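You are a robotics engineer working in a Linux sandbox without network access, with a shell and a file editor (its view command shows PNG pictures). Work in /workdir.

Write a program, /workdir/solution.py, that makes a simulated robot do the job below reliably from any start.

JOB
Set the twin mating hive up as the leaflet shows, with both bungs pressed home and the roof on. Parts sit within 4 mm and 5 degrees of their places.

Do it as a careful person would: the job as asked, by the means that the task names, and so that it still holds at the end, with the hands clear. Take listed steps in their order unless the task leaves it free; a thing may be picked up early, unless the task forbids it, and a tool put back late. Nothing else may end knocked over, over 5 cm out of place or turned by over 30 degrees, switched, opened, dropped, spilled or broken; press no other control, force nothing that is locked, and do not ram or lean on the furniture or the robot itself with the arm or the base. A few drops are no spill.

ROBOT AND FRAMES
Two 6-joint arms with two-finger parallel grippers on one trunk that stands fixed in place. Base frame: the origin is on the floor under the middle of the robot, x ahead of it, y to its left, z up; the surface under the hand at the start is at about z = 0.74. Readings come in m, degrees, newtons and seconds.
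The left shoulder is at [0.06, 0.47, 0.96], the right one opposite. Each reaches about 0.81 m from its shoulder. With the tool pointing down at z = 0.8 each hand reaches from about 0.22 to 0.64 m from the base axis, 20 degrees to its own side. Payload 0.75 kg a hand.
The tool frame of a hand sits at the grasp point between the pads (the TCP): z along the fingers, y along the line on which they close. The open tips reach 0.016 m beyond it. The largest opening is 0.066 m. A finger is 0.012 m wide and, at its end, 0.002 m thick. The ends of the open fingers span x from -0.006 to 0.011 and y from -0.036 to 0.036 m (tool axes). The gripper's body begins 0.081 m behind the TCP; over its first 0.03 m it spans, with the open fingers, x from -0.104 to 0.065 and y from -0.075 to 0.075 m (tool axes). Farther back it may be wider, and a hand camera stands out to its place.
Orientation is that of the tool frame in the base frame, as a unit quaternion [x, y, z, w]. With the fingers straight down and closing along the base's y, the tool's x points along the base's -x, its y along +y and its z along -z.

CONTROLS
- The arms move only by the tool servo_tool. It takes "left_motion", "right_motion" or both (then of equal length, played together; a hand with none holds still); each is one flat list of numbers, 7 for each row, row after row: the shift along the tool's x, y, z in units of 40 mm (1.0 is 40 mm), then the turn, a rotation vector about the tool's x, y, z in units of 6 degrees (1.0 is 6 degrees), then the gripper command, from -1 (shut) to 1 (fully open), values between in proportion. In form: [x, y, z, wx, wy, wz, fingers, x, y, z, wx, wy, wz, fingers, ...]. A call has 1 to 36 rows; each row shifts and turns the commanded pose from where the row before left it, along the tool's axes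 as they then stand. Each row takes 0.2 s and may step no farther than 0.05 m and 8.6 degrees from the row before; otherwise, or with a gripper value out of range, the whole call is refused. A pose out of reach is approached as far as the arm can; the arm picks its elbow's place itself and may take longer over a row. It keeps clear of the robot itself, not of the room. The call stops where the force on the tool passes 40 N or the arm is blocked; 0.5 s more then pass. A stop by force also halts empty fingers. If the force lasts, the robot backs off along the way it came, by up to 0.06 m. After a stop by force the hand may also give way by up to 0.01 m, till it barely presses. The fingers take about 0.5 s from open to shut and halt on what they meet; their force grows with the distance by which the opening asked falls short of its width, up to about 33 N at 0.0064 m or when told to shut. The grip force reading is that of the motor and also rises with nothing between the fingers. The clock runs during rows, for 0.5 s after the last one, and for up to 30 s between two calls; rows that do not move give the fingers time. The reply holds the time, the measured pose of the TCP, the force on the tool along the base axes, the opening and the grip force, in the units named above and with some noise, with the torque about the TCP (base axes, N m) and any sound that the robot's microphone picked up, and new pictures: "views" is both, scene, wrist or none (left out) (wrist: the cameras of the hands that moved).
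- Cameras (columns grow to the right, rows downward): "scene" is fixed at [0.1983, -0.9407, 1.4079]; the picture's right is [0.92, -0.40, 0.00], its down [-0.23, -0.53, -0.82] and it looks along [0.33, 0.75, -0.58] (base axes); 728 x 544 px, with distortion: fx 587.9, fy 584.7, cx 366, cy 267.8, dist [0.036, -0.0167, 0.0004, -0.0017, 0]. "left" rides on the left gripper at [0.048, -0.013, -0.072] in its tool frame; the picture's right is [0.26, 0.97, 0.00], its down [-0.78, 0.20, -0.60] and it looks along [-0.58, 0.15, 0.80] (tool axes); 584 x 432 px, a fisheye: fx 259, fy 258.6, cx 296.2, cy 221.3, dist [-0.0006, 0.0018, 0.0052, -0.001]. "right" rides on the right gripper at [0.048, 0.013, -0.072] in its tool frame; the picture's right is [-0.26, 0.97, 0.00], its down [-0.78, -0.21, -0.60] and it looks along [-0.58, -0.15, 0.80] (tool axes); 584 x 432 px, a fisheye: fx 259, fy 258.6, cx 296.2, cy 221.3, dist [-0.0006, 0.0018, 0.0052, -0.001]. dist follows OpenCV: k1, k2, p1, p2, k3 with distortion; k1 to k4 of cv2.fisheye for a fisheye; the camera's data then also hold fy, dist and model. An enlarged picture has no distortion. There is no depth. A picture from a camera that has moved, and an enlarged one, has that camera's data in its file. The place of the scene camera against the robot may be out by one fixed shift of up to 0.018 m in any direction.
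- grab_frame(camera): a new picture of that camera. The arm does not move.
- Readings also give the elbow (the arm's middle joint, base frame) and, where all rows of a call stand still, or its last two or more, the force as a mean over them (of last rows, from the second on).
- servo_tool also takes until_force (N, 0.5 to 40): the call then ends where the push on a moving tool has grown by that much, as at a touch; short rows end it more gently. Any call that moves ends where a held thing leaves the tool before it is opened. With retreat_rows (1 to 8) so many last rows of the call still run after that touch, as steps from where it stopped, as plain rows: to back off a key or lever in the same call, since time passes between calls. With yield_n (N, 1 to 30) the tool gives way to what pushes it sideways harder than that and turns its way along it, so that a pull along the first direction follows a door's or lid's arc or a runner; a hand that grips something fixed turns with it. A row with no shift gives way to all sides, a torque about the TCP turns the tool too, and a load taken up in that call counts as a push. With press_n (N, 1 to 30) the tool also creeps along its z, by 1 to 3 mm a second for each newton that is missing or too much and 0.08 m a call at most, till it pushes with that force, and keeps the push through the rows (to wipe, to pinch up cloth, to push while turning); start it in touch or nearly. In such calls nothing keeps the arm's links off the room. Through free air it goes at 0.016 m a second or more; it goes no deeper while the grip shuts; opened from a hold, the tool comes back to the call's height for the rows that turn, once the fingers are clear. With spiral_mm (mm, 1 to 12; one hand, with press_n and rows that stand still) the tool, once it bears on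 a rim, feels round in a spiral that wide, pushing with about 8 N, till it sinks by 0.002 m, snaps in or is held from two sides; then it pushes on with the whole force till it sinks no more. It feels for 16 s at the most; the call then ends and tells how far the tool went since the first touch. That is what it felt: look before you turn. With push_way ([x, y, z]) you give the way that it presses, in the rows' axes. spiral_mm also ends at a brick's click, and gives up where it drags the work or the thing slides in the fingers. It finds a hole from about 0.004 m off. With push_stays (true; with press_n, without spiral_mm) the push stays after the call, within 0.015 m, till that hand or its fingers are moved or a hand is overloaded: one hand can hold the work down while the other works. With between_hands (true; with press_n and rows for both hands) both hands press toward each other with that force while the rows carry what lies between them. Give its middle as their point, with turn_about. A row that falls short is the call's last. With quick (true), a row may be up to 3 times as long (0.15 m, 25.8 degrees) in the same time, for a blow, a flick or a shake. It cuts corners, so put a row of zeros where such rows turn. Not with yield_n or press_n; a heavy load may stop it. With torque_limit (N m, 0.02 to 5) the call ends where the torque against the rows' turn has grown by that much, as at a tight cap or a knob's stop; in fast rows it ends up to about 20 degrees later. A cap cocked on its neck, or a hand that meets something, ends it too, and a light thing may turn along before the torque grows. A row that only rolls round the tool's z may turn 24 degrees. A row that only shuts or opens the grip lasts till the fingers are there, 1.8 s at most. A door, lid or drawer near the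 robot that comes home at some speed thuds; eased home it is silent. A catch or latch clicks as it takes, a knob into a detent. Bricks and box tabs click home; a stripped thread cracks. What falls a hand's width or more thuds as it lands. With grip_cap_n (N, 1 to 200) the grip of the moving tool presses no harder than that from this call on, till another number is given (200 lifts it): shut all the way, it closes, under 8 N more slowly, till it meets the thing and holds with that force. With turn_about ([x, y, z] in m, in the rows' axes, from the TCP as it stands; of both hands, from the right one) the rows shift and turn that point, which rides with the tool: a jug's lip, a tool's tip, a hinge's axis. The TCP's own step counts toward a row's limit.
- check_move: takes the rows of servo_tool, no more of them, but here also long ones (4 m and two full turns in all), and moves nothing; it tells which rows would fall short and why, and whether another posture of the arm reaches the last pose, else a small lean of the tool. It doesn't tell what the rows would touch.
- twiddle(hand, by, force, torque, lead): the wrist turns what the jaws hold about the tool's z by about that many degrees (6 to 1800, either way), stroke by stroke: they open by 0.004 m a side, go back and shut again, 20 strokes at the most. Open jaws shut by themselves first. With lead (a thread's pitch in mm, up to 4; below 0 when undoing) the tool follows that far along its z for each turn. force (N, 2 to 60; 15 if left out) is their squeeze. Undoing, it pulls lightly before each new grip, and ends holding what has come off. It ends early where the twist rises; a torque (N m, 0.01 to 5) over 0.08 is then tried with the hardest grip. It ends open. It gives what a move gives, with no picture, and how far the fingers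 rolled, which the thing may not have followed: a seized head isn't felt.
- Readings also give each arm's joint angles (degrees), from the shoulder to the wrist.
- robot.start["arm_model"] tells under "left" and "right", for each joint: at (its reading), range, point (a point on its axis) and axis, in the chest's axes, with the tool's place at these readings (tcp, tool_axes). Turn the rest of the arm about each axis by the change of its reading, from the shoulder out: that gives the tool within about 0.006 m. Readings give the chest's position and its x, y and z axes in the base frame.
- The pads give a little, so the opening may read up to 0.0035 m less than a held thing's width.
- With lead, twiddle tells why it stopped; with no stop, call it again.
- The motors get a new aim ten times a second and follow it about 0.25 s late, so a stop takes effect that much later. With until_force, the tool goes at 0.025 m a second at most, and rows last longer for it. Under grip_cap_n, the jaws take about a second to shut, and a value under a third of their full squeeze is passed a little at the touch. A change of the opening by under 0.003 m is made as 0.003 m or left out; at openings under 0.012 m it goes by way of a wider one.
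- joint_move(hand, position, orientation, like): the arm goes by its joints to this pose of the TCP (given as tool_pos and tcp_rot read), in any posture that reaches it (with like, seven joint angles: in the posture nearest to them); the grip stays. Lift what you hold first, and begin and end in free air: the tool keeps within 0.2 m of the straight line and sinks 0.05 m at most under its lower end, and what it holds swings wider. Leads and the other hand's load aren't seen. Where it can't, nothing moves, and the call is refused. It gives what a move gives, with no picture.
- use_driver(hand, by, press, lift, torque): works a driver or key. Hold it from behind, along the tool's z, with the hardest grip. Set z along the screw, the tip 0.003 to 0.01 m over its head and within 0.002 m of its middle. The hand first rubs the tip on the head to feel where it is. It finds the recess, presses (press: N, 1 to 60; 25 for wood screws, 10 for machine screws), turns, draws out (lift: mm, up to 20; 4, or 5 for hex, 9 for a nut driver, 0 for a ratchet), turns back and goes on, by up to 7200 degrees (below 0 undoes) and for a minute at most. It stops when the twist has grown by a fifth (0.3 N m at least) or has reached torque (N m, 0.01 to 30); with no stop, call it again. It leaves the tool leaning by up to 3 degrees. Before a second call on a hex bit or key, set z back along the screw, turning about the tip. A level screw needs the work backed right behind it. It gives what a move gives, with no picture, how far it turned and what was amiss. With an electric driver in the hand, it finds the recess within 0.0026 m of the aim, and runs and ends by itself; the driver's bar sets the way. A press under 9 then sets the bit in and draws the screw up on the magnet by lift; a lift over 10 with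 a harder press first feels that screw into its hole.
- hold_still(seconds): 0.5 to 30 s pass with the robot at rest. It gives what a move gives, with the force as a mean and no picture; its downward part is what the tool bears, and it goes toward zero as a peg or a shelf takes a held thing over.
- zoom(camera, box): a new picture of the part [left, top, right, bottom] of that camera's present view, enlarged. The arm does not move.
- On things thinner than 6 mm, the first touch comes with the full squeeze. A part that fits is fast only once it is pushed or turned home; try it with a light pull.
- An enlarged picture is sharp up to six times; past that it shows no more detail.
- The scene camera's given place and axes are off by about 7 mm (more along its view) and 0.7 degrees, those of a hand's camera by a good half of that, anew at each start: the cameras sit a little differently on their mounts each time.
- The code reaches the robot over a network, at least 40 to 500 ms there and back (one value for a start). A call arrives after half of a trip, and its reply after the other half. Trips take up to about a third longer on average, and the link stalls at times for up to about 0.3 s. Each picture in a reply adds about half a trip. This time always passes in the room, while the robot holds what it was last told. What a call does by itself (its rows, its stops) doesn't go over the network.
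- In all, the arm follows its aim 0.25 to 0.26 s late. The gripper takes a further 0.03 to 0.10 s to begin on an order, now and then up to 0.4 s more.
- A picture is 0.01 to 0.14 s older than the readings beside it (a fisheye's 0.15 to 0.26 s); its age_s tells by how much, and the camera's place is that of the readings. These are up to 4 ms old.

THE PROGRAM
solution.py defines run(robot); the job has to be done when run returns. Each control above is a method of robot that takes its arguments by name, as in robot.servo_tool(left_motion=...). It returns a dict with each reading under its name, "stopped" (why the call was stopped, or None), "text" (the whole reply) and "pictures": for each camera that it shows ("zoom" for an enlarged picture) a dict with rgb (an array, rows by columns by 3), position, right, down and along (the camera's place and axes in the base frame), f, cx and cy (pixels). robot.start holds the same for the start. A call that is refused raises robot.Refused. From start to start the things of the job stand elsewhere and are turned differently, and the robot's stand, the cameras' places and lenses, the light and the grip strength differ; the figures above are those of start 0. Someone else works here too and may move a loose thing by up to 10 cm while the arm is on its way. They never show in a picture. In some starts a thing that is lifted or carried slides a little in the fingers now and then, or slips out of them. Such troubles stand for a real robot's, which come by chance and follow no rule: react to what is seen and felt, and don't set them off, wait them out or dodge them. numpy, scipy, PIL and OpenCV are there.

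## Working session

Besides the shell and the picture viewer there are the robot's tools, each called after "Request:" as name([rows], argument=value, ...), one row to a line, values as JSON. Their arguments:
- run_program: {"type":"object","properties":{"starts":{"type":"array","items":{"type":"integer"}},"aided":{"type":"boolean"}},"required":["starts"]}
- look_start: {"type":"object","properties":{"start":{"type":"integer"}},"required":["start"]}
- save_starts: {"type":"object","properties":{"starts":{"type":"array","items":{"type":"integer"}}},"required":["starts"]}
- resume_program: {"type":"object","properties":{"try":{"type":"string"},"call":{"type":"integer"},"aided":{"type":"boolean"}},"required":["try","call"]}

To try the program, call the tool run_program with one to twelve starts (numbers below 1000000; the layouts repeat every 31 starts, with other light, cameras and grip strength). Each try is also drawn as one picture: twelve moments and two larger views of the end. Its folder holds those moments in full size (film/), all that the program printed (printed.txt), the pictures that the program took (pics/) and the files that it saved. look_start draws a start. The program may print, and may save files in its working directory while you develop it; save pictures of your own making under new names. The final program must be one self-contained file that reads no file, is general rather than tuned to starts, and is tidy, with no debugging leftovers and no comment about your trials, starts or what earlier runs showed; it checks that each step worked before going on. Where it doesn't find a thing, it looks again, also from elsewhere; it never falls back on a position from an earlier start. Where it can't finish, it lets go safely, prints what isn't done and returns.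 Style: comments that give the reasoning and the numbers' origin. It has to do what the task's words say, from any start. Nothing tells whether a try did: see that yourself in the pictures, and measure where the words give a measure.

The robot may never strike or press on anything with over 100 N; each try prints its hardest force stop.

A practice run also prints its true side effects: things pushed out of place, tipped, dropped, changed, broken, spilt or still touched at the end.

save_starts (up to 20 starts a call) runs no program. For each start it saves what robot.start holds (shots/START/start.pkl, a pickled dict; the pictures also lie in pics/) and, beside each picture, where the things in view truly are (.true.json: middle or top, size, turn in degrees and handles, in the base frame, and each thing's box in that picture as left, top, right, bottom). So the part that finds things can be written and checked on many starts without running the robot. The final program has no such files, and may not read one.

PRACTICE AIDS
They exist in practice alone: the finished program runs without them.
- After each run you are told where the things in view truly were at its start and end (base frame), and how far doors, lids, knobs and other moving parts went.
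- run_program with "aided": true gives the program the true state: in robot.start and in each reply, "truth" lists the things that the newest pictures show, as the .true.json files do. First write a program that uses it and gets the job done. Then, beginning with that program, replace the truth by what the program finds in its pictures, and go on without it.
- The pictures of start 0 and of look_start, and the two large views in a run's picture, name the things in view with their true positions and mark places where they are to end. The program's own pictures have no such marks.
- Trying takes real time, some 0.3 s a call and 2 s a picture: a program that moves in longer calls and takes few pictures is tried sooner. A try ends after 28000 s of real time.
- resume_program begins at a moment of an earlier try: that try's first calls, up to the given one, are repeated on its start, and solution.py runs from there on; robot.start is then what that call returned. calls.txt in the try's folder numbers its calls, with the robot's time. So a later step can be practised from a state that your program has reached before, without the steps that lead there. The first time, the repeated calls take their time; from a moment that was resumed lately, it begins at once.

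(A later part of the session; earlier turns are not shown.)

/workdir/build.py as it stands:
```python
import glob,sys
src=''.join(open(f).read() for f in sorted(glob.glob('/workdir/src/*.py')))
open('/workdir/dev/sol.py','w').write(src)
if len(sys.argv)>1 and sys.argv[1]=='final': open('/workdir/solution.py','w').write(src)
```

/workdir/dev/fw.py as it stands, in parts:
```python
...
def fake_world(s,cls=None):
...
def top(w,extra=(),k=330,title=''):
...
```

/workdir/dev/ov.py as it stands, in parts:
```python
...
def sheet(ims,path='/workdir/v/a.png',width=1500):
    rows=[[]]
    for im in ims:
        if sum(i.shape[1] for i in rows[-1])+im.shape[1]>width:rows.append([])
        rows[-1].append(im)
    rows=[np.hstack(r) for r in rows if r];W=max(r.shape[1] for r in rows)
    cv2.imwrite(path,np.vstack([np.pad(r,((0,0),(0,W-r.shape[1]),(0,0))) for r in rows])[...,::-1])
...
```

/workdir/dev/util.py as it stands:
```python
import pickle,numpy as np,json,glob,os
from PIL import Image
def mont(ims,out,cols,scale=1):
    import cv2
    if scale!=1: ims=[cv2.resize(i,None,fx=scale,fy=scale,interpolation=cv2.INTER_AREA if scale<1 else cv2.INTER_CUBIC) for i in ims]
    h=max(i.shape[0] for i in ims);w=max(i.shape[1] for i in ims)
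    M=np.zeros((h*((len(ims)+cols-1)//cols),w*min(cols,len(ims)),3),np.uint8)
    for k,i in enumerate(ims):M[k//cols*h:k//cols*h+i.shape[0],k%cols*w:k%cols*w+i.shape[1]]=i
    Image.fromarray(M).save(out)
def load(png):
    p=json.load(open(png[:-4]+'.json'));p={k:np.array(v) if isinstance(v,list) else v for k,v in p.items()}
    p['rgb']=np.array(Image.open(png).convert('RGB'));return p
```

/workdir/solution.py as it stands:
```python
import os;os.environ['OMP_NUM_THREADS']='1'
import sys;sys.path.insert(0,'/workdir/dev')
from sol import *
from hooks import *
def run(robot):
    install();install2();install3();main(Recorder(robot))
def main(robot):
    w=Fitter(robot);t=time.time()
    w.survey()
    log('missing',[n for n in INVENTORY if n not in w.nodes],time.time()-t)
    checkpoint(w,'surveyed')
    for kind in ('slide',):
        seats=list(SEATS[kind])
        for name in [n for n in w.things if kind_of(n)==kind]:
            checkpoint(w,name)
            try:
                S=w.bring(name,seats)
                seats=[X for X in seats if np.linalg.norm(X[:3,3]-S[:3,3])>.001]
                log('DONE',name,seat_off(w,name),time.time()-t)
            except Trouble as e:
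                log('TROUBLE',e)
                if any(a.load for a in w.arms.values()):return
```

```bash
cd /workdir && cat dev/hooks.py dev/rp.py dev/ov.py dev/fw.py
```

```text
"""dev: recording robot and replay"""
import pickle,time,numpy as np,cv2,os
class Recorder:
    def __init__(s,robot):
        s._r=robot;s.Refused=robot.Refused;s.start=robot.start;s.n=0;s.f=open('calls.pkl','wb');s.last=robot.start;s.truth=robot.start.get('truth')
        s._dump(('start',{},robot.start))
    def _dump(s,rec):
        m,k,r=rec;r=dict(r)
        if r.get('pictures'):r['pictures']={c:{**p,'rgb':cv2.imencode('.png',p['rgb'],[cv2.IMWRITE_PNG_COMPRESSION,1])[1]} for c,p in r['pictures'].items()}
        pickle.dump((m,k,r),s.f);s.f.flush()
    def __getattr__(s,m):
        def call(**k):
            r=getattr(s._r,m)(**k);s.n+=1;s._dump((m,k,r));s.last=r
            if r.get('truth'):s.truth=r['truth']
            return r
        return call
def records(run):
    f=open(f'/workdir/runs/{run}/calls.pkl','rb');out=[]
    while True:
        try:out.append(pickle.load(f))
        except (EOFError,pickle.UnpicklingError):return out
def decode(r):
    r=dict(r)
    if r.get('pictures'):r['pictures']={c:{**p,'rgb':cv2.imdecode(p['rgb'],1)} for c,p in r['pictures'].items()}
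    return r
class End(BaseException):pass
class Replay:
    class Refused(Exception):pass
    def __init__(s,run,stop=None):
        s.recs=records(run);s.start=s.last=decode(s.recs[0][2]);s.n=0;s.stop=stop;s.truth=s.start.get('truth')
    def __getattr__(s,m):
        def call(**k):
            if s.n+1>=len(s.recs) or s.n==s.stop:raise End('end')
            name,kk,r=s.recs[s.n+1]
            if name!=m or kk.get('camera')!=k.get('camera'):raise End(f'diverged at {s.n+1}: {name} vs {m}')
            s.n+=1;s.last=decode(r)
            if r.get('truth'):s.truth=r['truth']
            return s.last
        return call

# ---- logging
import sol
LOG=[None]
def log(*a):
    if LOG[0] is None:LOG[0]=open('log.txt','w')
    print(*a,file=LOG[0],flush=True)
def f1(v,n=1):return '('+' '.join(f'%.{n}f'%x for x in np.ravel(v))+')'
def show(M):
    r=sol.Rotation.from_matrix(M[:3,:3]).as_euler('ZYX',degrees=True);return f1(M[:3,3]*1000)+f1(r)
def wrap_method(cls,name,after):
    f=getattr(cls,name)
    def g(self,*a,**k):
        r=f(self,*a,**k);after(self,r,*a,**k);return r
    setattr(cls,name,g)
def truth_error(w,name):
    """believed minus true centre (mm) and yaw"""
    NM={'hive':'twin mating hive','divider':'divider','frame':'mini frame','feeder':'mini feeder','cover':'inner cover','roof':'mating hive roof','slide':'queen guard slide','bung':'cork bung'}
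    k=sol.kind_of(name);T=[t for t in getattr(w.robot,'truth',None) or [] if t['name']==NM.get(k)]
    if not T:return ''
    M=w.pose(name);c=sol.apply(M,w.shapes[k].centre);t=min(T,key=lambda t:np.linalg.norm(c-t['centre']))
    y=np.degrees(sol.yaw_of(M))-t['yaw'];y=(y+180)%360-180 if k in('hive','slide') else (y+90)%180-90
    return 'err'+f1((c-t['centre'])*1000,0)+('' if k=='bung' else ' yaw%.0f'%y)+' tilt%.0f/%d'%(np.degrees(np.arccos(min(1,M[2,2]))),t['tilt'])
def install():
    def found(s,r,kind,*a,**k):log(f'   find #{s.world.robot.n} {s.picture.camera} f{s.picture.f:.0f} {kind}:',*['[s%.2f f%.2f m%.2f n%d %s]'%(m.support,m.filled,m.merit,m.count,f1(m.found[:2,3]*1000,0)) for m in r[:3]])
    wrap_method(sol.Search,'find',found)
    def entered(s,r,name,*a):log(f' enter {name}',show(s.pose(name)),truth_error(s,name))
    wrap_method(sol.Looker,'enter',entered)
    def matched(s,r,pic,name,extra=0):s.__dict__.setdefault('_m',[]).append(r);s._m=s._m[-3:]
    wrap_method(sol.World,'match',matched)
    f=sol.Looker.track
    def track(s,pic,name):
        s._m=[];cam=pic.camera+' camera';A=s.relative(name,cam)[0];r=f(s,pic,name)
        if s._m[0].count>=25:
            d=sol.difference(A,s.relative(name,cam)[0])
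            log(f'   track #{s.robot.n} {pic.camera} {name} {r}',*['s%.2f/%.2f n%d'%(m.support,m.score,m.count) for m in s._m],'d',f1(d[:3]*1000),f1(np.degrees(d[3:])))
        return r
    sol.Looker.track=track

# ---- step logging and checkpoints
def trace_call(cls,name,before=None,after=None):
    f=getattr(cls,name)
    def g(s,*a,**k):
        if before:log(before(s,*a,**k))
        r=f(s,*a,**k)
        if after:log(after(s,r,*a,**k))
        return r
    setattr(cls,name,g)
def seat_off(w,name):
    k=sol.kind_of(name)
    if k not in sol.SEATS or 'hive' not in w.things:return ''
    o=min((w.off_seat(name,S@L) for S in sol.SEATS[k] for L in sol.likenesses(k)),key=lambda o:np.linalg.norm(o[0][:2])+.05*np.linalg.norm(o[1]))
    sd=np.sqrt(np.diag(w.doubt(name,'hive')))
    return 'off'+f1(o[0]*1000)+f1(np.degrees(o[1]))+' sd'+f1(sd[:3]*1000)+f1(np.degrees(sd[3:]))
def checkpoint(w,tag):
    r=w.robot;w.robot=None;keep={k:w.__dict__.pop(k) for k in('shapes','robot_shapes','grips','_m','_pic') if k in w.__dict__}
    sh={n:x.shape for n,x in w.nodes.items()};ids={id(v):('s',k) for k,v in keep['shapes'].items()}|{id(v):('r',k) for k,v in keep['robot_shapes'].items()}
    for x in w.nodes.values():x.shape=ids.get(id(x.shape))
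    os.makedirs('cp',exist_ok=True);pickle.dump(w,open(f'cp/{r.n+r.base}.pkl','wb'))
    for n,x in w.nodes.items():x.shape=sh[n]
    w.robot=r;w.__dict__.update(keep);log(f'CHECKPOINT {r.n+r.base} {tag}')
def restore(path,robot):
    w=pickle.load(open(path,'rb'));w.robot=robot;w.shapes=sol.make_shapes();w.robot_shapes=sol.make_robot_shapes()
    w.grips={k:sol.Grips(k,w.shapes[k],w.robot_shapes) for k in sol.PINCHES}
    for x in w.nodes.values():
        if x.shape:x.shape=(w.shapes if x.shape[0]=='s' else w.robot_shapes)[x.shape[1]]
    return w
Recorder.base=0;Replay.base=0
def install2():
    M=sol.Mover;H=sol.Handler;F=sol.Fitter
    def tl(s,h):
        a=s.arms[h];return 'q'+f1(np.degrees(a.angles),0)+' F'+f1(a.force,0)+' w%.1f'%(a.opening*1000)
    def ms(s,h,tool,point=sol.PINCH):
        o,a=s.miss(h,tool,point);return 'miss'+f1(o*1000)+' %.1f'%np.degrees(a)
    trace_call(M,'travel',after=lambda s,r,h,tool,*a,**k:f'  travel #{s.robot.n} {h} '+ms(s,h,tool)+' '+tl(s,h))
    trace_call(M,'glide',after=lambda s,r,h,tool,pace=0,point=sol.PINCH,*a,**k:f'    glide #{s.robot.n} '+ms(s,h,tool,point)+' F'+f1(s.arms[h].force,0))
    trace_call(H,'reach_for',before=lambda s,h,n,g:f'REACH {h} {n} pinch'+f1(sol.apply(s.grips[sol.kind_of(n)].tools[g],sol.PINCH)*1000,0)+' tilt%.0f'%np.degrees(np.arccos(-(s.pose(n)@s.grips[sol.kind_of(n)].tools[g])[2,2]))+' '+truth_error(s,n))
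    trace_call(H,'grip',after=lambda s,r,h,n,g:f' GRIP #{s.robot.n} {n} '+tl(s,h))
    trace_call(H,'let_go',before=lambda s,h,*a,**k:f' LETGO #{s.robot.n} '+tl(s,h))
    trace_call(F,'watch',after=lambda s,r,h,n,*a,**k:f'  watch #{s.robot.n} {n} '+seat_off(s,n))
    trace_call(M,'press',before=lambda s,h,*a,**k:s.__dict__.__setitem__('_p',s.pose(h)) or f'    press{a} sway{"sway" in k}',after=lambda s,r,h,*a,**k:f'      #{s.robot.n} moved'+f1((s.pose(h)-s._p)[:3,3]*1000)+' F'+f1(s.arms[h].force,0)+(' '+seat_off(s,s.arms[h].load)[:40] if s.arms[h].load else ''))
    trace_call(F,'check_seat',after=lambda s,r,n,*a:f' CHECK #{s.robot.n} {n} {r} '+seat_off(s,n))
    trace_call(H,'pass_on',before=lambda s,h,*a:f'PASS from {h}')
    trace_call(sol.Looker,'weigh_front',after=lambda s,r,p:f'   front {s.front_odds:.0f} '+truth_error(s,'hive'))
VIEWF=[None]
def install3():
    def dump(s,pic):
        if VIEWF[0] is None:VIEWF[0]=open('views.pkl','wb')
        pickle.dump(dict(n=s.robot.n,cam=pic.camera,V=s.pose(pic.camera+' camera'),things={n:s.pose(n) for n in s.things},hands={h:(s.pose(h),a.opening) for h,a in s.arms.items()}),VIEWF[0]);VIEWF[0].flush()
    def shot(s,r,*a,**k):s._pic=r
    wrap_method(sol.World,'shoot',shot)
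    wrap_method(sol.Looker,'look',lambda s,r,*a,**k:dump(s,s.__dict__.pop('_pic')))
    wrap_method(sol.Fitter,'check_seat',lambda s,r,*a,**k:dump(s,s.__dict__.pop('_pic')))
    wrap_method(sol.Looker,'discover',lambda s,r,*a,**k:s.__dict__.pop('_pic',None))
def views(run):
    f=open(f'/workdir/runs/{run}/views.pkl','rb');R=records(run);out={}
    while True:
        try:v=pickle.load(f)
        except (EOFError,pickle.UnpicklingError):return out
        v['rec']=R[v['n']][2];out[v['n']]=v
"""replay: rp.py run script"""
import sys,os;sys.path.insert(0,'/workdir/dev')
import importlib,hooks,time,cProfile,pstats
m=importlib.import_module(sys.argv[2]);os.chdir('/workdir/runs/'+sys.argv[1])
hooks.LOG[0]=open('/workdir/v/replay.txt','w');hooks.install();hooks.install2();hooks.install3();t=time.time()
pr=cProfile.Profile();pr.enable()
try:m.main(hooks.Replay(sys.argv[1]))
except hooks.End as e:print(e)
pr.disable();print(time.time()-t)
pstats.Stats(pr).sort_stats('cumtime').print_stats('sol.py',14)
"""overlay: ov.py run n [n...]  -> v/a.png"""
import sys;sys.path.insert(0,'/workdir/dev')
from vt import *
from hooks import *
def overlay(v,size=584,lines=True):
    d=decode(v['rec'])['pictures']['zoom'];pic=Picture(d,v['cam']);k=size/d['rgb'].shape[0]
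    im=cv2.resize(np.clip(d['rgb']*1.2,0,255).astype(np.uint8),None,fx=k,fy=k,interpolation=cv2.INTER_AREA if k<1 else cv2.INTER_CUBIC)
    bodies=[(SH[kind_of(n)],M) for n,M in v['things'].items()]+[b for T,w in v['hands'].values() for b in fingers(T,w)]
    for sh,M in bodies if lines else []:
        P=apply(inverse(v['V'])@M,sh.points);P=P[P[:,2]>.02];u=pic.project(P);ok=pic.inside(u);P,u=P[ok],u[ok]
        if not len(P):continue
        dd=np.max([trace(bodies,v['V'],pic.rays(u+e))[0] for e in([.02,.01],[-.02,-.01],[.01,-.02],[-.01,.02])],0)
        u=np.rint((u[dd>P[:,2]-.0004]+.5)*k-.5).astype(int);im[u[:,1],u[:,0]]=(0,255,255)
    cv2.putText(im,f"{v['n']} {v['cam']}",(4,14),0,.5,(255,255,255),1);return im
def sheet(ims,path='/workdir/v/a.png',width=1500):
    rows=[[]]
    for im in ims:
        if sum(i.shape[1] for i in rows[-1])+im.shape[1]>width:rows.append([])
        rows[-1].append(im)
    rows=[np.hstack(r) for r in rows if r];W=max(r.shape[1] for r in rows)
    cv2.imwrite(path,np.vstack([np.pad(r,((0,0),(0,W-r.shape[1]),(0,0))) for r in rows])[...,::-1])
if __name__=='__main__':
    V=views(sys.argv[1]);size=int(os.environ.get('S',480))
    sheet([overlay(V[min(V,key=lambda n:abs(n-int(a.rstrip('r'))))],size,not a.endswith('r')) for a in sys.argv[2:]])
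"""a Fitter filled from the truth of a saved start"""
import sys;sys.path.insert(0,'/workdir/dev')
from vt import *
from hooks import *
def fake_world(s,cls=None):
    r,truth,_=shot(s);R=Fake();R.start=r;R.truth=truth;R.n=0;w=(cls or Fitter)(R);cnt=collections.Counter()
    for k,M in true_things(truth):
        cnt[k]+=1;n=k if k in('hive','roof','divider','rack','divider stand','slide stand') else f'{k} {cnt[k]}'
        w.put(n,M,spread(1,1),FREE_PLAY)
    d=w.pose('divider')[:3,3] if 'divider' in w.things else np.array([.355,.3,0]);w.dx,w.dy=d[0]-.355,d[1]-.252
    w.put('leaflet',standing(.72+w.dx,w.dy-.15,.74,0),spread(1,1),FREE_PLAY)
    g=BENCH_GRID;w.bench_seen=(g[...,0]>.22+w.dx)&(g[...,0]<.95+w.dx)&(g[...,1]>-.69+w.dy)&(g[...,1]<.5+w.dy)
    return w
def top(w,extra=(),k=330,title=''):
    im=np.full((int(.8*k),int(1.4*k),3),255,np.uint8);P=lambda p:np.rint(np.c_[(.7-p[:,1])*k,(.95-p[:,0])*k]).astype(np.int32)
    for p in P(BENCH_GRID[w.bench_seen]):
        if 0<=p[1]<im.shape[0] and 0<=p[0]<im.shape[1]:im[p[1]-2:p[1]+2,max(p[0]-2,0):p[0]+2]=(250,225,220)
    col={'hive':(0,140,0),'slide':(200,160,0),'bung':(150,80,0),'feeder':(90,90,255),'cover':(200,120,40),'roof':(90,90,90)}
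    for n,M,c in [(n,w.pose(n),col.get(kind_of(n),(0,0,0))) for n in w.things]+[(n,M,(255,0,255)) for n,M in extra]:
        sh=w.shapes[kind_of(n)];cv2.polylines(im,[cv2.convexHull(P(apply(M,sh.hull)))],True,c,1)
        if n=='hive':cv2.line(im,*map(tuple,P(apply(M,np.array([[-.1,-.085,0],[.1,-.085,0]])))),c,3)
    cv2.putText(im,title,(4,14),0,.5,(0,0,0),1);return im
if __name__=='__main__':
    from ov import sheet
    ims=[]
    for s in range(20):
        w=fake_world(s);o=[]
        for n in w.things:
            if kind_of(n) in SEATS:
                c=min(w.taking_costs(h,n).min() for h in HANDS)
                if c>5:o.append(f'{n} {c:.0f} '+f1(w.pose(n)[:2,3],2))
        print(s,len(w.things),o);ims.append(top(w,k=265,title=str(s)))
    sheet(ims)
```

```bash
cd /workdir && python build.py
```

```text
(no output)
```

Request:
run_program(starts=[13,12], aided=true)

```text
start 13: the program ran to its end; ended at 323 s after 128 calls; force stops 0; side effects: none; picture: runs/018_start13/film.png
truly, at the start (base frame, m): twin mating hive middle [0.516, 0.002, 0.797], turned -89.0 degrees; divider middle [0.355, 0.352, 0.8], turned 0.0 degrees; mini frame middle [0.53, 0.357, 0.799], turned 0.0 degrees; mini frame middle [0.53, 0.309, 0.799], turned 0.0 degrees; mini frame middle [0.53, 0.261, 0.799], turned 0.0 degrees; mini frame middle [0.53, 0.213, 0.799], turned 0.0 degrees; mini feeder middle [0.335, 0.255, 0.78], turned -117.0 degrees; queen guard slide middle [0.271, -0.253, 0.752], turned -151.0 degrees; inner cover middle [0.339, 0.099, 0.752], turned 4.0 degrees; mini feeder middle [0.574, 0.434, 0.78], turned 30.0 degrees; queen guard slide middle [0.435, -0.2, 0.744], turned 82.0 degrees; inner cover middle [0.341, -0.083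, 0.752], turned -12.0 degrees; mating hive roof middle [0.529, -0.409, 0.775], turned 40.0 degrees; cork bung middle [0.647, -0.21, 0.749], turned -137.0 degrees; cork bung middle [0.582, -0.197, 0.749], turned -154.0 degrees
truly, at the end (base frame, m): twin mating hive middle [0.518, 0.0, 0.797], turned -89.0 degrees; divider middle [0.355, 0.352, 0.8], turned 0.0 degrees; mini frame middle [0.53, 0.357, 0.799], turned 0.0 degrees; mini frame middle [0.53, 0.309, 0.799], turned 0.0 degrees; mini frame middle [0.53, 0.261, 0.799], turned 0.0 degrees; mini frame middle [0.53, 0.213, 0.799], turned 0.0 degrees; mini feeder middle [0.335, 0.255, 0.78], turned -117.0 degrees; queen guard slide middle [0.445, -0.061, 0.777], turned -89.0 degrees; inner cover middle [0.339, 0.099, 0.752], turned 4.0 degrees; mini feeder middle [0.574, 0.434, 0.78], turned 30.0 degrees; queen guard slide middle [0.443, 0.058, 0.777], turned -89.0 degrees; inner cover middle [0.341, -0.083, 0.752], turned -12.0 degrees; mating hive roof middle [0.529, -0.409, 0.775], turned 40.0 degrees; cork bung middle [0.647, -0.21, 0.749], turned -137.0 degrees; cork bung middle [0.582, -0.197, 0.749], turned -154.0 degrees; leaflet middle [0.811, 0.094, 0.873], turned -98.0 degrees

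start 12: the program ran to its end; ended at 188 s after 78 calls; force stops 0; side effects: none; picture: runs/018_start12/film.png
truly, at the start (base frame, m): twin mating hive middle [0.507, -0.05, 0.797], turned -91.0 degrees; divider middle [0.355, 0.302, 0.8], turned 0.0 degrees; mini frame middle [0.53, 0.307, 0.799], turned 0.0 degrees; mini frame middle [0.53, 0.259, 0.799], turned 0.0 degrees; mini frame middle [0.53, 0.211, 0.799], turned 0.0 degrees; mini frame middle [0.53, 0.163, 0.799], turned 0.0 degrees; mini feeder middle [0.337, 0.175, 0.78], turned -173.0 degrees; queen guard slide middle [0.289, -0.255, 0.775], turned -90.0 degrees; inner cover middle [0.307, 0.05, 0.752], turned 6.0 degrees; mini feeder middle [0.321, 0.36, 0.78], turned -163.0 degrees; queen guard slide middle [0.42, -0.242, 0.744], turned 58.0 degrees; inner cover middle [0.328, -0.126, 0.752], turned 4.0 degrees; mating hive roof middle [0.43, -0.473, 0.775], turned 121.0 degrees; cork bung middle [0.536, -0.249, 0.749], turned -146.0 degrees; cork bung middle [0.61, -0.25, 0.749], turned -47.0 degrees
truly, at the end (base frame, m): twin mating hive middle [0.508, -0.051, 0.797], turned -91.0 degrees; divider middle [0.355, 0.302, 0.8], turned 0.0 degrees; mini frame middle [0.53, 0.307, 0.799], turned 0.0 degrees; mini frame middle [0.53, 0.259, 0.799], turned 0.0 degrees; mini frame middle [0.53, 0.211, 0.799], turned 0.0 degrees; mini frame middle [0.53, 0.163, 0.799], turned 0.0 degrees; mini feeder middle [0.337, 0.175, 0.78], turned -173.0 degrees; queen guard slide middle [0.289, -0.255, 0.775], turned -90.0 degrees; inner cover middle [0.307, 0.05, 0.752], turned 6.0 degrees; mini feeder middle [0.321, 0.36, 0.78], turned -163.0 degrees; queen guard slide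 middle [0.434, 0.01, 0.777], turned -91.0 degrees; inner cover middle [0.328, -0.126, 0.752], turned 4.0 degrees; mating hive roof middle [0.376, -0.51, 0.775], turned 121.0 degrees; comb section middle [0.319, 0.972, 0.794], turned -89.0 degrees; comb section middle [0.401, 0.972, 0.794], turned -90.0 degrees
```

```bash
cd /workdir && grep -v "^   track\|^   find\|^ enter" runs/018_start13/log.txt | cut -c1-170; echo; grep -v "^   track\|^   find\|^ enter\|glide" runs/018_start12/log.txt | cut -c1-170
```

```text
  travel #1 left miss(0.1 -2.7 0.1) 1.0 q(45 -20 110 -1 60 1) F(3 3 2) w66.0
  travel #3 right miss(1.1 3.8 -17.8) 2.1 q(-125 17 91 -0 60 0) F(-4 -5 -0) w66.0
   front 30 err(-6 -2 0) yaw-0 tilt0/0
  travel #19 left miss(0.1 3.9 -2.1) 0.6 q(-11 -19 127 -11 73 4) F(1 -0 2) w66.0
  travel #23 left miss(-2.2 -0.4 -2.6) 0.7 q(-55 26 71 13 93 4) F(-3 5 -2) w66.0
   front 60 err(-6 4 1) yaw-0 tilt0/0
  travel #25 left miss(1.7 -0.8 -1.7) 0.9 q(46 -18 109 -4 61 0) F(3 2 1) w66.0
  travel #27 right miss(-4.8 -0.2 -2.3) 0.7 q(20 -19 126 1 74 -7) F(2 1 -1) w66.0
  travel #29 right miss(2.9 -0.9 -8.6) 1.3 q(47 25 70 -4 93 4) F(-4 -5 -1) w66.0
  travel #32 right miss(0.3 2.8 -16.0) 2.0 q(-125 16 91 -2 60 -1) F(-4 -5 1) w66.0
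missing [] 127.08384943008423
CHECKPOINT 32 surveyed
CHECKPOINT 32 slide 1
REACH right slide 1 pinch(0 -1 14) tilt10 err(-3 6 1) yaw0 tilt65/64
  travel #35 right miss(-5.7 -5.4 -14.0) 1.9 q(43 29 104 -15 44 -122) F(-0 0 2) w50.0
    glide #37 miss(0.7 -0.1 -1.9) 0.3 F(-1 -2 2)
    glide #39 miss(-0.7 0.6 2.2) 0.2 F(-2 -2 2)
    glide #40 miss(1.9 -0.5 0.5) 0.6 F(0 0 2)
    glide #41 miss(-1.3 2.8 -0.5) 0.6 F(3 3 -2)
    glide #42 miss(0.5 -2.6 -0.7) 0.3 F(4 4 -2)
 GRIP #43 slide 1 q(42 34 103 -17 37 -120) F(2 2 0) w38.8
    glide #44 miss(-0.3 -0.7 -2.7) 0.5 F(1 1 -3)
PASS from right
  travel #47 right miss(0.2 -1.0 -2.1) 0.4 q(47 28 80 68 37 76) F(-2 -4 0) w38.8
REACH left slide 1 pinch(0 -14 47) tilt46 err(-6 4 -0) yaw0 tilt21/21
  travel #50 left miss(-0.6 2.7 -10.5) 1.3 q(-35 -3 102 -36 48 -107) F(-1 3 -0) w38.1
    glide #52 miss(-1.2 -1.0 1.4) 0.3 F(-2 2 -1)
    glide #54 miss(-0.1 0.1 -0.4) 0.1 F(-2 3 -0)
 GRIP #55 slide 1 q(-38 4 99 -38 42 -107) F(-1 1 -0) w10.9
    glide #57 miss(0.5 0.8 1.1) 0.4 F(3 5 -1)
    glide #58 miss(1.4 0.8 -1.9) 0.3 F(4 4 -1)
  travel #61 right miss(2.5 5.9 -14.9) 2.2 q(-124 16 91 -3 60 -0) F(1 -0 -2) w55.8
  travel #63 left miss(1.1 -2.3 3.1) 0.4 q(-55 36 81 31 51 104) F(-0 -0 2) w10.9
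  watch #64 slide 1 off(2.8 0.2 48.9)(0.1 -0.1 0.4) sd(0.4 0.3 0.6)(0.2 0.4 0.2)
    glide #65 miss(-0.9 1.0 0.6) 0.2 F(-0 0 2)
    glide #66 miss(-0.3 1.0 -1.6) 0.4 F(-3 4 0)
    glide #67 miss(0.0 0.6 0.2) 0.3 F(-3 5 0)
  watch #69 slide 1 off(-0.4 -0.1 40.3)(-0.1 -0.2 0.4) sd(0.3 0.2 0.5)(0.1 0.3 0.2)
    glide #70 miss(0.4 -1.9 1.4) 0.3 F(-1 -1 2)
    press(3,) swayFalse
      #71 moved(-0.0 0.5 -2.4) F(-3 5 6) off(1.3 0.6 28.1)(0.2 -0.1 -0.1) sd(0.5 
    press(2,) swayTrue
      #72 moved(0.4 0.4 -21.3) F(-0 1 2) off(0.8 0.7 6.6)(-0.1 -0.1 -0.0) sd(0.6 
    press(2,) swayTrue
      #73 moved(0.7 -1.5 -6.7) F(1 -1 7) off(2.3 1.6 0.0)(0.1 -0.1 -0.0) sd(0.7 0
  watch #75 slide 1 off(-0.9 -0.7 -0.3)(0.1 -0.1 -0.3) sd(0.4 0.4 0.5)(0.1 0.3 0.2)
 LETGO #75 q(-55 41 83 34 46 99) F(1 -1 7) w10.9
    glide #77 miss(-0.6 0.8 -2.9) 0.5 F(3 -4 -2)
    glide #78 miss(-0.9 1.8 -2.8) 0.4 F(4 -5 -2)
 CHECK #80 slide 1 ([True, True], [np.float64(0.6739462672592275), np.float64(0.6370387174744166)]) off(0.5 0.1 0.0)(1.2 -0.5 0.1) sd(0.3 0.2 0.4)(0.2 0.3 0.2)
DONE slide 1 off(0.5 0.1 0.0)(1.2 -0.5 0.1) sd(0.3 0.2 0.4)(0.2 0.3 0.2) 284.8081829547882
CHECKPOINT 80 slide 2
  travel #82 left miss(-3.5 -1.8 -5.8) 1.3 q(46 -19 110 -4 61 0) F(-0 -1 -0) w20.7
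REACH right slide 2 pinch(-15 -2 31) tilt49 err(-3 3 2) yaw0 tilt90/90
  travel #85 right miss(-4.8 -9.2 -15.1) 1.7 q(19 37 106 28 80 75) F(1 0 1) w28.7
    glide #87 miss(-0.5 1.2 1.6) 0.2 F(4 1 -3)
    glide #89 miss(-0.1 0.8 2.7) 0.1 F(0 0 3)
    glide #90 miss(-0.1 0.6 0.9) 0.2 F(0 -2 2)
 GRIP #91 slide 2 q(23 37 111 33 74 72) F(-0 -0 3) w2.0
    glide #92 miss(0.3 -0.5 -2.7) 0.1 F(3 1 -4)
PASS from right
  travel #94 right miss(0.0 0.9 0.6) 0.4 q(36 31 95 81 98 39) F(-4 -3 1) w2.0
REACH left slide 2 pinch(0 -14 47) tilt47 err(-1 -1 0) yaw8 tilt37/40
  travel #98 left miss(2.6 3.7 -10.3) 1.7 q(-54 9 92 -42 50 112) F(-2 4 -1) w37.7
    glide #100 miss(-0.9 0.0 0.4) 0.1 F(-1 2 -0)
    glide #102 miss(-0.1 -2.1 2.2) 0.5 F(3 -5 -0)
    glide #103 miss(-1.1 0.3 0.9) 0.5 F(2 -6 -1)
    glide #104 miss(1.3 3.1 -2.6) 0.4 F(-2 4 -2)
    glide #105 miss(0.6 -0.1 0.1) 0.1 F(-1 5 -0)
 GRIP #106 slide 2 q(-57 13 91 -43 44 116) F(-2 5 -1) w10.9
    glide #108 miss(-1.4 -0.5 0.0) 0.2 F(-4 -2 1)
    glide #109 miss(-0.4 -0.0 -0.9) 0.4 F(-4 -2 1)
  travel #112 right miss(1.2 4.4 -15.8) 2.3 q(-124 16 91 -2 60 0) F(-2 -3 -1) w19.0
  travel #114 left miss(-0.6 -0.0 -1.1) 0.7 q(-65 59 43 43 66 -82) F(-3 9 1) w10.9
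  watch #115 slide 2 off(-0.3 -0.6 46.8)(-0.2 0.3 0.4) sd(0.3 0.5 0.4)(0.3 0.2 0.3)
    glide #116 miss(0.1 0.2 -0.8) 0.5 F(3 -9 1)
  watch #118 slide 2 off(-0.4 0.1 40.5)(0.4 -0.2 0.5) sd(0.2 0.2 0.3)(0.2 0.2 0.3)
    glide #119 miss(0.0 -1.9 3.5) 0.3 F(0 -1 1)
    press(3,) swayFalse
      #120 moved(0.2 0.6 -3.6) F(-3 4 5) off(1.3 0.5 28.9)(0.3 -0.3 -0.2) sd(0.4 
    press(2,) swayTrue
      #121 moved(0.6 0.1 -28.3) F(-2 0 7) off(0.9 1.2 0.7)(0.3 0.1 -0.4) sd(0.6 0.
  watch #123 slide 2 off(0.8 0.4 0.4)(0.1 0.3 -0.3) sd(0.2 0.2 0.3)(0.2 0.2 0.2)
 LETGO #123 q(-65 63 45 45 61 -86) F(-2 0 7) w10.9
    glide #125 miss(-0.8 2.9 -10.5) 1.0 F(5 -9 -4)
    glide #126 miss(-1.0 3.2 -11.7) 0.7 F(3 -8 -3)
 CHECK #128 slide 2 ([True, True], [np.float64(0.36786872998090325), np.float64(0.44261370464060334)]) off(0.6 0.7 0.0)(0.9 0.2 0.0) sd(0.3 0.3 0.3)(0.2 0.2 0.2)
DONE slide 2 off(0.6 0.7 0.0)(0.9 0.2 0.0) sd(0.3 0.3 0.3)(0.2 0.2 0.2) 438.2253932952881

  travel #1 left miss(-0.8 -3.0 -6.0) 1.1 q(71 -20 111 -1 60 1) F(1 4 2) w66.0
  travel #2 right miss(-2.7 0.5 -3.7) 1.2 q(-46 -20 110 2 60 -1) F(3 -2 1) w66.0
   front 30 err(1 -6 1) yaw1 tilt0/0
  travel #17 left miss(0.0 2.5 2.6) 0.4 q(-15 -22 128 -1 72 16) F(4 -1 1) w66.0
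   front 30 err(3 -2 1) yaw1 tilt0/0
  travel #20 left miss(0.9 1.7 -9.0) 1.7 q(-40 31 59 -6 102 3) F(-6 6 -2) w66.0
   front 49 err(3 -1 1) yaw1 tilt0/0
  travel #23 left miss(-1.7 -3.0 -7.4) 1.2 q(71 -20 111 -3 61 -1) F(1 4 2) w66.0
  travel #24 right miss(0.8 -1.8 -3.2) 0.3 q(14 -4 107 3 89 -14) F(-4 -1 -2) w66.0
   front 49 err(-0 -2 0) yaw0 tilt0/0
  travel #29 right miss(0.2 -0.5 -2.2) 0.5 q(42 24 70 5 92 2) F(-5 -4 -3) w66.0
   front 71 err(-0 -2 0) yaw0 tilt0/0
  travel #31 right miss(-3.3 1.4 -1.7) 0.7 q(-46 -21 111 1 59 1) F(3 -3 2) w66.0
missing [] 120.89773321151733
CHECKPOINT 31 surveyed
CHECKPOINT 31 slide 1
REACH right slide 1 pinch(0 -1 30) tilt41 err(-1 -3 0) yaw-1 tilt64/64
  travel #34 right miss(3.8 -2.4 -0.6) 0.4 q(56 30 112 -55 52 131) F(0 0 2) w50.0
 GRIP #40 slide 1 q(52 35 112 -61 46 135) F(-2 -2 2) w39.1
PASS from right
  travel #44 right miss(1.2 -2.5 -7.5) 0.9 q(54 20 81 14 27 -3) F(-4 -4 -2) w39.1
REACH left slide 1 pinch(0 -14 47) tilt91 err(-1 -4 1) yaw0 tilt54/54
  travel #47 left miss(-0.1 2.0 -8.9) 0.9 q(-20 47 64 -88 105 -80) F(-6 3 1) w38.1
 GRIP #53 slide 1 q(-25 44 68 -90 100 -79) F(6 -1 -0) w10.9
  travel #58 right miss(-4.0 0.9 -5.4) 1.3 q(-46 -21 111 2 59 0) F(2 -3 1) w56.1
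  travel #60 left miss(0.5 0.9 1.0) 0.5 q(-61 43 73 40 54 94) F(-0 0 2) w10.9
  watch #61 slide 1 off(-1.9 -0.1 45.6)(-0.3 0.2 0.7) sd(0.3 0.3 0.6)(0.2 0.3 0.2)
  watch #64 slide 1 off(-0.1 0.4 42.0)(0.3 0.3 0.1) sd(0.2 0.2 0.3)(0.1 0.2 0.1)
    press(3,) swayFalse
      #66 moved(0.4 -0.4 -30.2) F(-5 4 9) off(1.1 1.0 -0.4)(0.1 -0.3 -0.1) sd(0.6 
  watch #68 slide 1 off(0.9 0.7 -0.4)(0.2 -0.3 -0.2) sd(0.2 0.2 0.3)(0.1 0.2 0.1)
 LETGO #68 q(-61 47 74 44 49 89) F(-5 4 9) w10.9
 CHECK #73 slide 1 ([True, True], [np.float64(0.9776947080158197), np.float64(1.026002403982516)]) off(0.8 0.5 -0.1)(1.4 -0.4 0.0) sd(0.3 0.2 0.3)(0.1 0.3 0.2)
DONE slide 1 off(0.8 0.5 -0.1)(1.4 -0.4 0.0) sd(0.3 0.2 0.3)(0.1 0.3 0.2) 248.33649253845215
CHECKPOINT 73 slide 2
  travel #75 left miss(-4.7 -1.4 -6.7) 1.2 q(72 -19 111 -2 61 -1) F(2 3 1) w20.7
REACH right slide 2 pinch(-15 -2 46) tilt34 err(-9 -21 5) yaw-133 tilt100/3
  travel #77 right miss(-0.3 -1.3 -1.3) 0.5 q(6 9 136 45 51 68) F(0 0 2) w29.1
TROUBLE the slide 2 is not where it was
```

View /workdir/runs/018_start13/film.png

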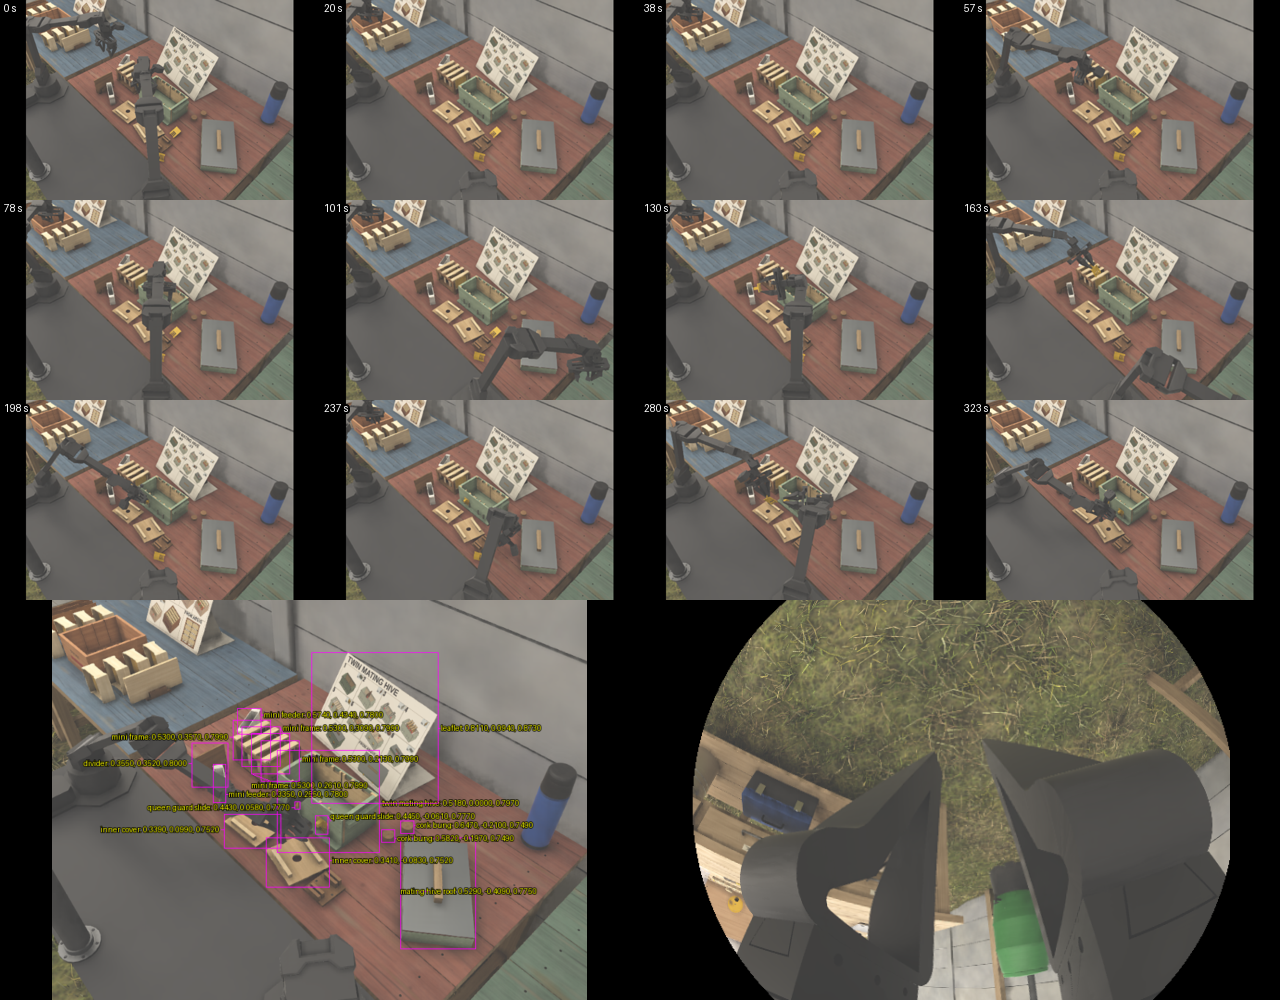

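```bash
cd /workdir && cat dev/vt.py | head -50; cat > dev/t14.py <<'E'
from fw import *
from ov import sheet
ims=[]
for s in (0,3,9,11,15,16,18,19,4,14,2,7):
    w=fake_world(s);ims.append(top(w,k=350,title=str(s)))
sheet(ims)
E
cd dev && OMP_NUM_THREADS=1 python t14.py
```

```text
"""dev helpers for vision tests"""
import sys;sys.path.insert(0,'/workdir/dev')
import pickle,time
from sol import *
import sol
from util import mont
np.set_printoptions(precision=2,suppress=True,linewidth=170)
SH=make_shapes();RS=make_robot_shapes()
NM={'twin mating hive':'hive','divider':'divider','mini frame':'frame','mini feeder':'feeder','inner cover':'cover','mating hive roof':'roof','queen guard slide':'slide','cork bung':'bung'}
def true_things(truth,fixed=True):
    o=[]
    for t in truth:
        k=NM.get(t['name'])
        if not k: continue
        c=np.array(t['centre'],float);R=turn(2,t['yaw']*DEG)
        if k=='slide':
            R=R@turn(0,t['tilt']*DEG);o.append((k,pose(R,c-R@[0,-.012,.0275])));continue
        c[2]=t['foot_top_z'][0]
        if k=='hive':c+=R@[0,.01,0]
        o.append((k,pose(R,c)))
        if k=='divider' and fixed:
            o+=[('divider stand',pose(p=c-[0,0,.008])),('rack',pose(p=c+[.175,-.067,-.008])),('slide stand',pose(p=c+[-.025,-.557,-.008]))]
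    return o
def given(p): return pose(Rotation.from_matrix(np.array([p['right'],p['down'],p['along']]).T).as_matrix(),p['position'])
def angles_of(r,h):
    q=np.radians(r[h+'_joint angles']);s=SIDE[h];return np.array([s*q[0],q[1],q[3],s*q[4],q[5],s*q[6]])
def fingers(T,w): return [(RS[s],T@shift(y=s*w/2)) for s in(-1,1)]
def draw(pic,ms,sc=1):
    im=cv2.resize(np.clip(pic.rgb*1.25,0,255).astype(np.uint8),None,fx=sc,fy=sc,interpolation=cv2.INTER_CUBIC)
    for m in ms:
        if not m.count:continue
        o=m.outline;px=o.pixels+o.across*(o.slopes@difference(o.seen,m.seen))[:,None]
        for p,s in zip(px,m.scores):
            x,y=np.rint((p+.5)*sc-.5).astype(int);im[y:y+2,x:x+2]=(0,255,255) if s>-.5 else (255,0,255)
    return im
def crop(v,shape,M,others=(),size=430,lines=True,pad=1.15):
    """crop of view v round a shape with its visible edges"""
    pic=Picture(v['data'],v['cam']);seen=inverse(v['V'])@M;px=pic.project(apply(seen,shape.corners))
    c=(px.min(0)+px.max(0))/2;r=np.ptp(px,axis=0).max()/2*pad;k=size/2/r
    A=np.array([[k,0,size/2-k*c[0]],[0,k,size/2-k*c[1]]]);im=cv2.warpAffine(v['data']['rgb'],A,(size,size),flags=cv2.INTER_CUBIC)
    im=np.clip((im.astype(float)-30)*1.45,0,255).astype(np.uint8)
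    if lines:
        P=apply(seen,shape.points);u=pic.project(P);bodies=[(shape,M)]+list(others)
        d=np.max([trace(bodies,v['V'],pic.rays(u+e))[0] for e in([.02,.01],[-.02,-.01],[.01,-.02],[-.01,.02])],0)
        u=np.rint(u[d>P[:,2]-.0004]@A[:,:2].T+A[:,2]).astype(int);u=u[((u>=0)&(u<size)).all(1)];im[u[:,1],u[:,0]]=(0,255,255)
    return im
def best_views(VIEWS,kind,shape,n=4,need=.9,offset=np.eye(4),spreadout=True):
    c=[]
    for v in VIEWS:
        pic=None
```

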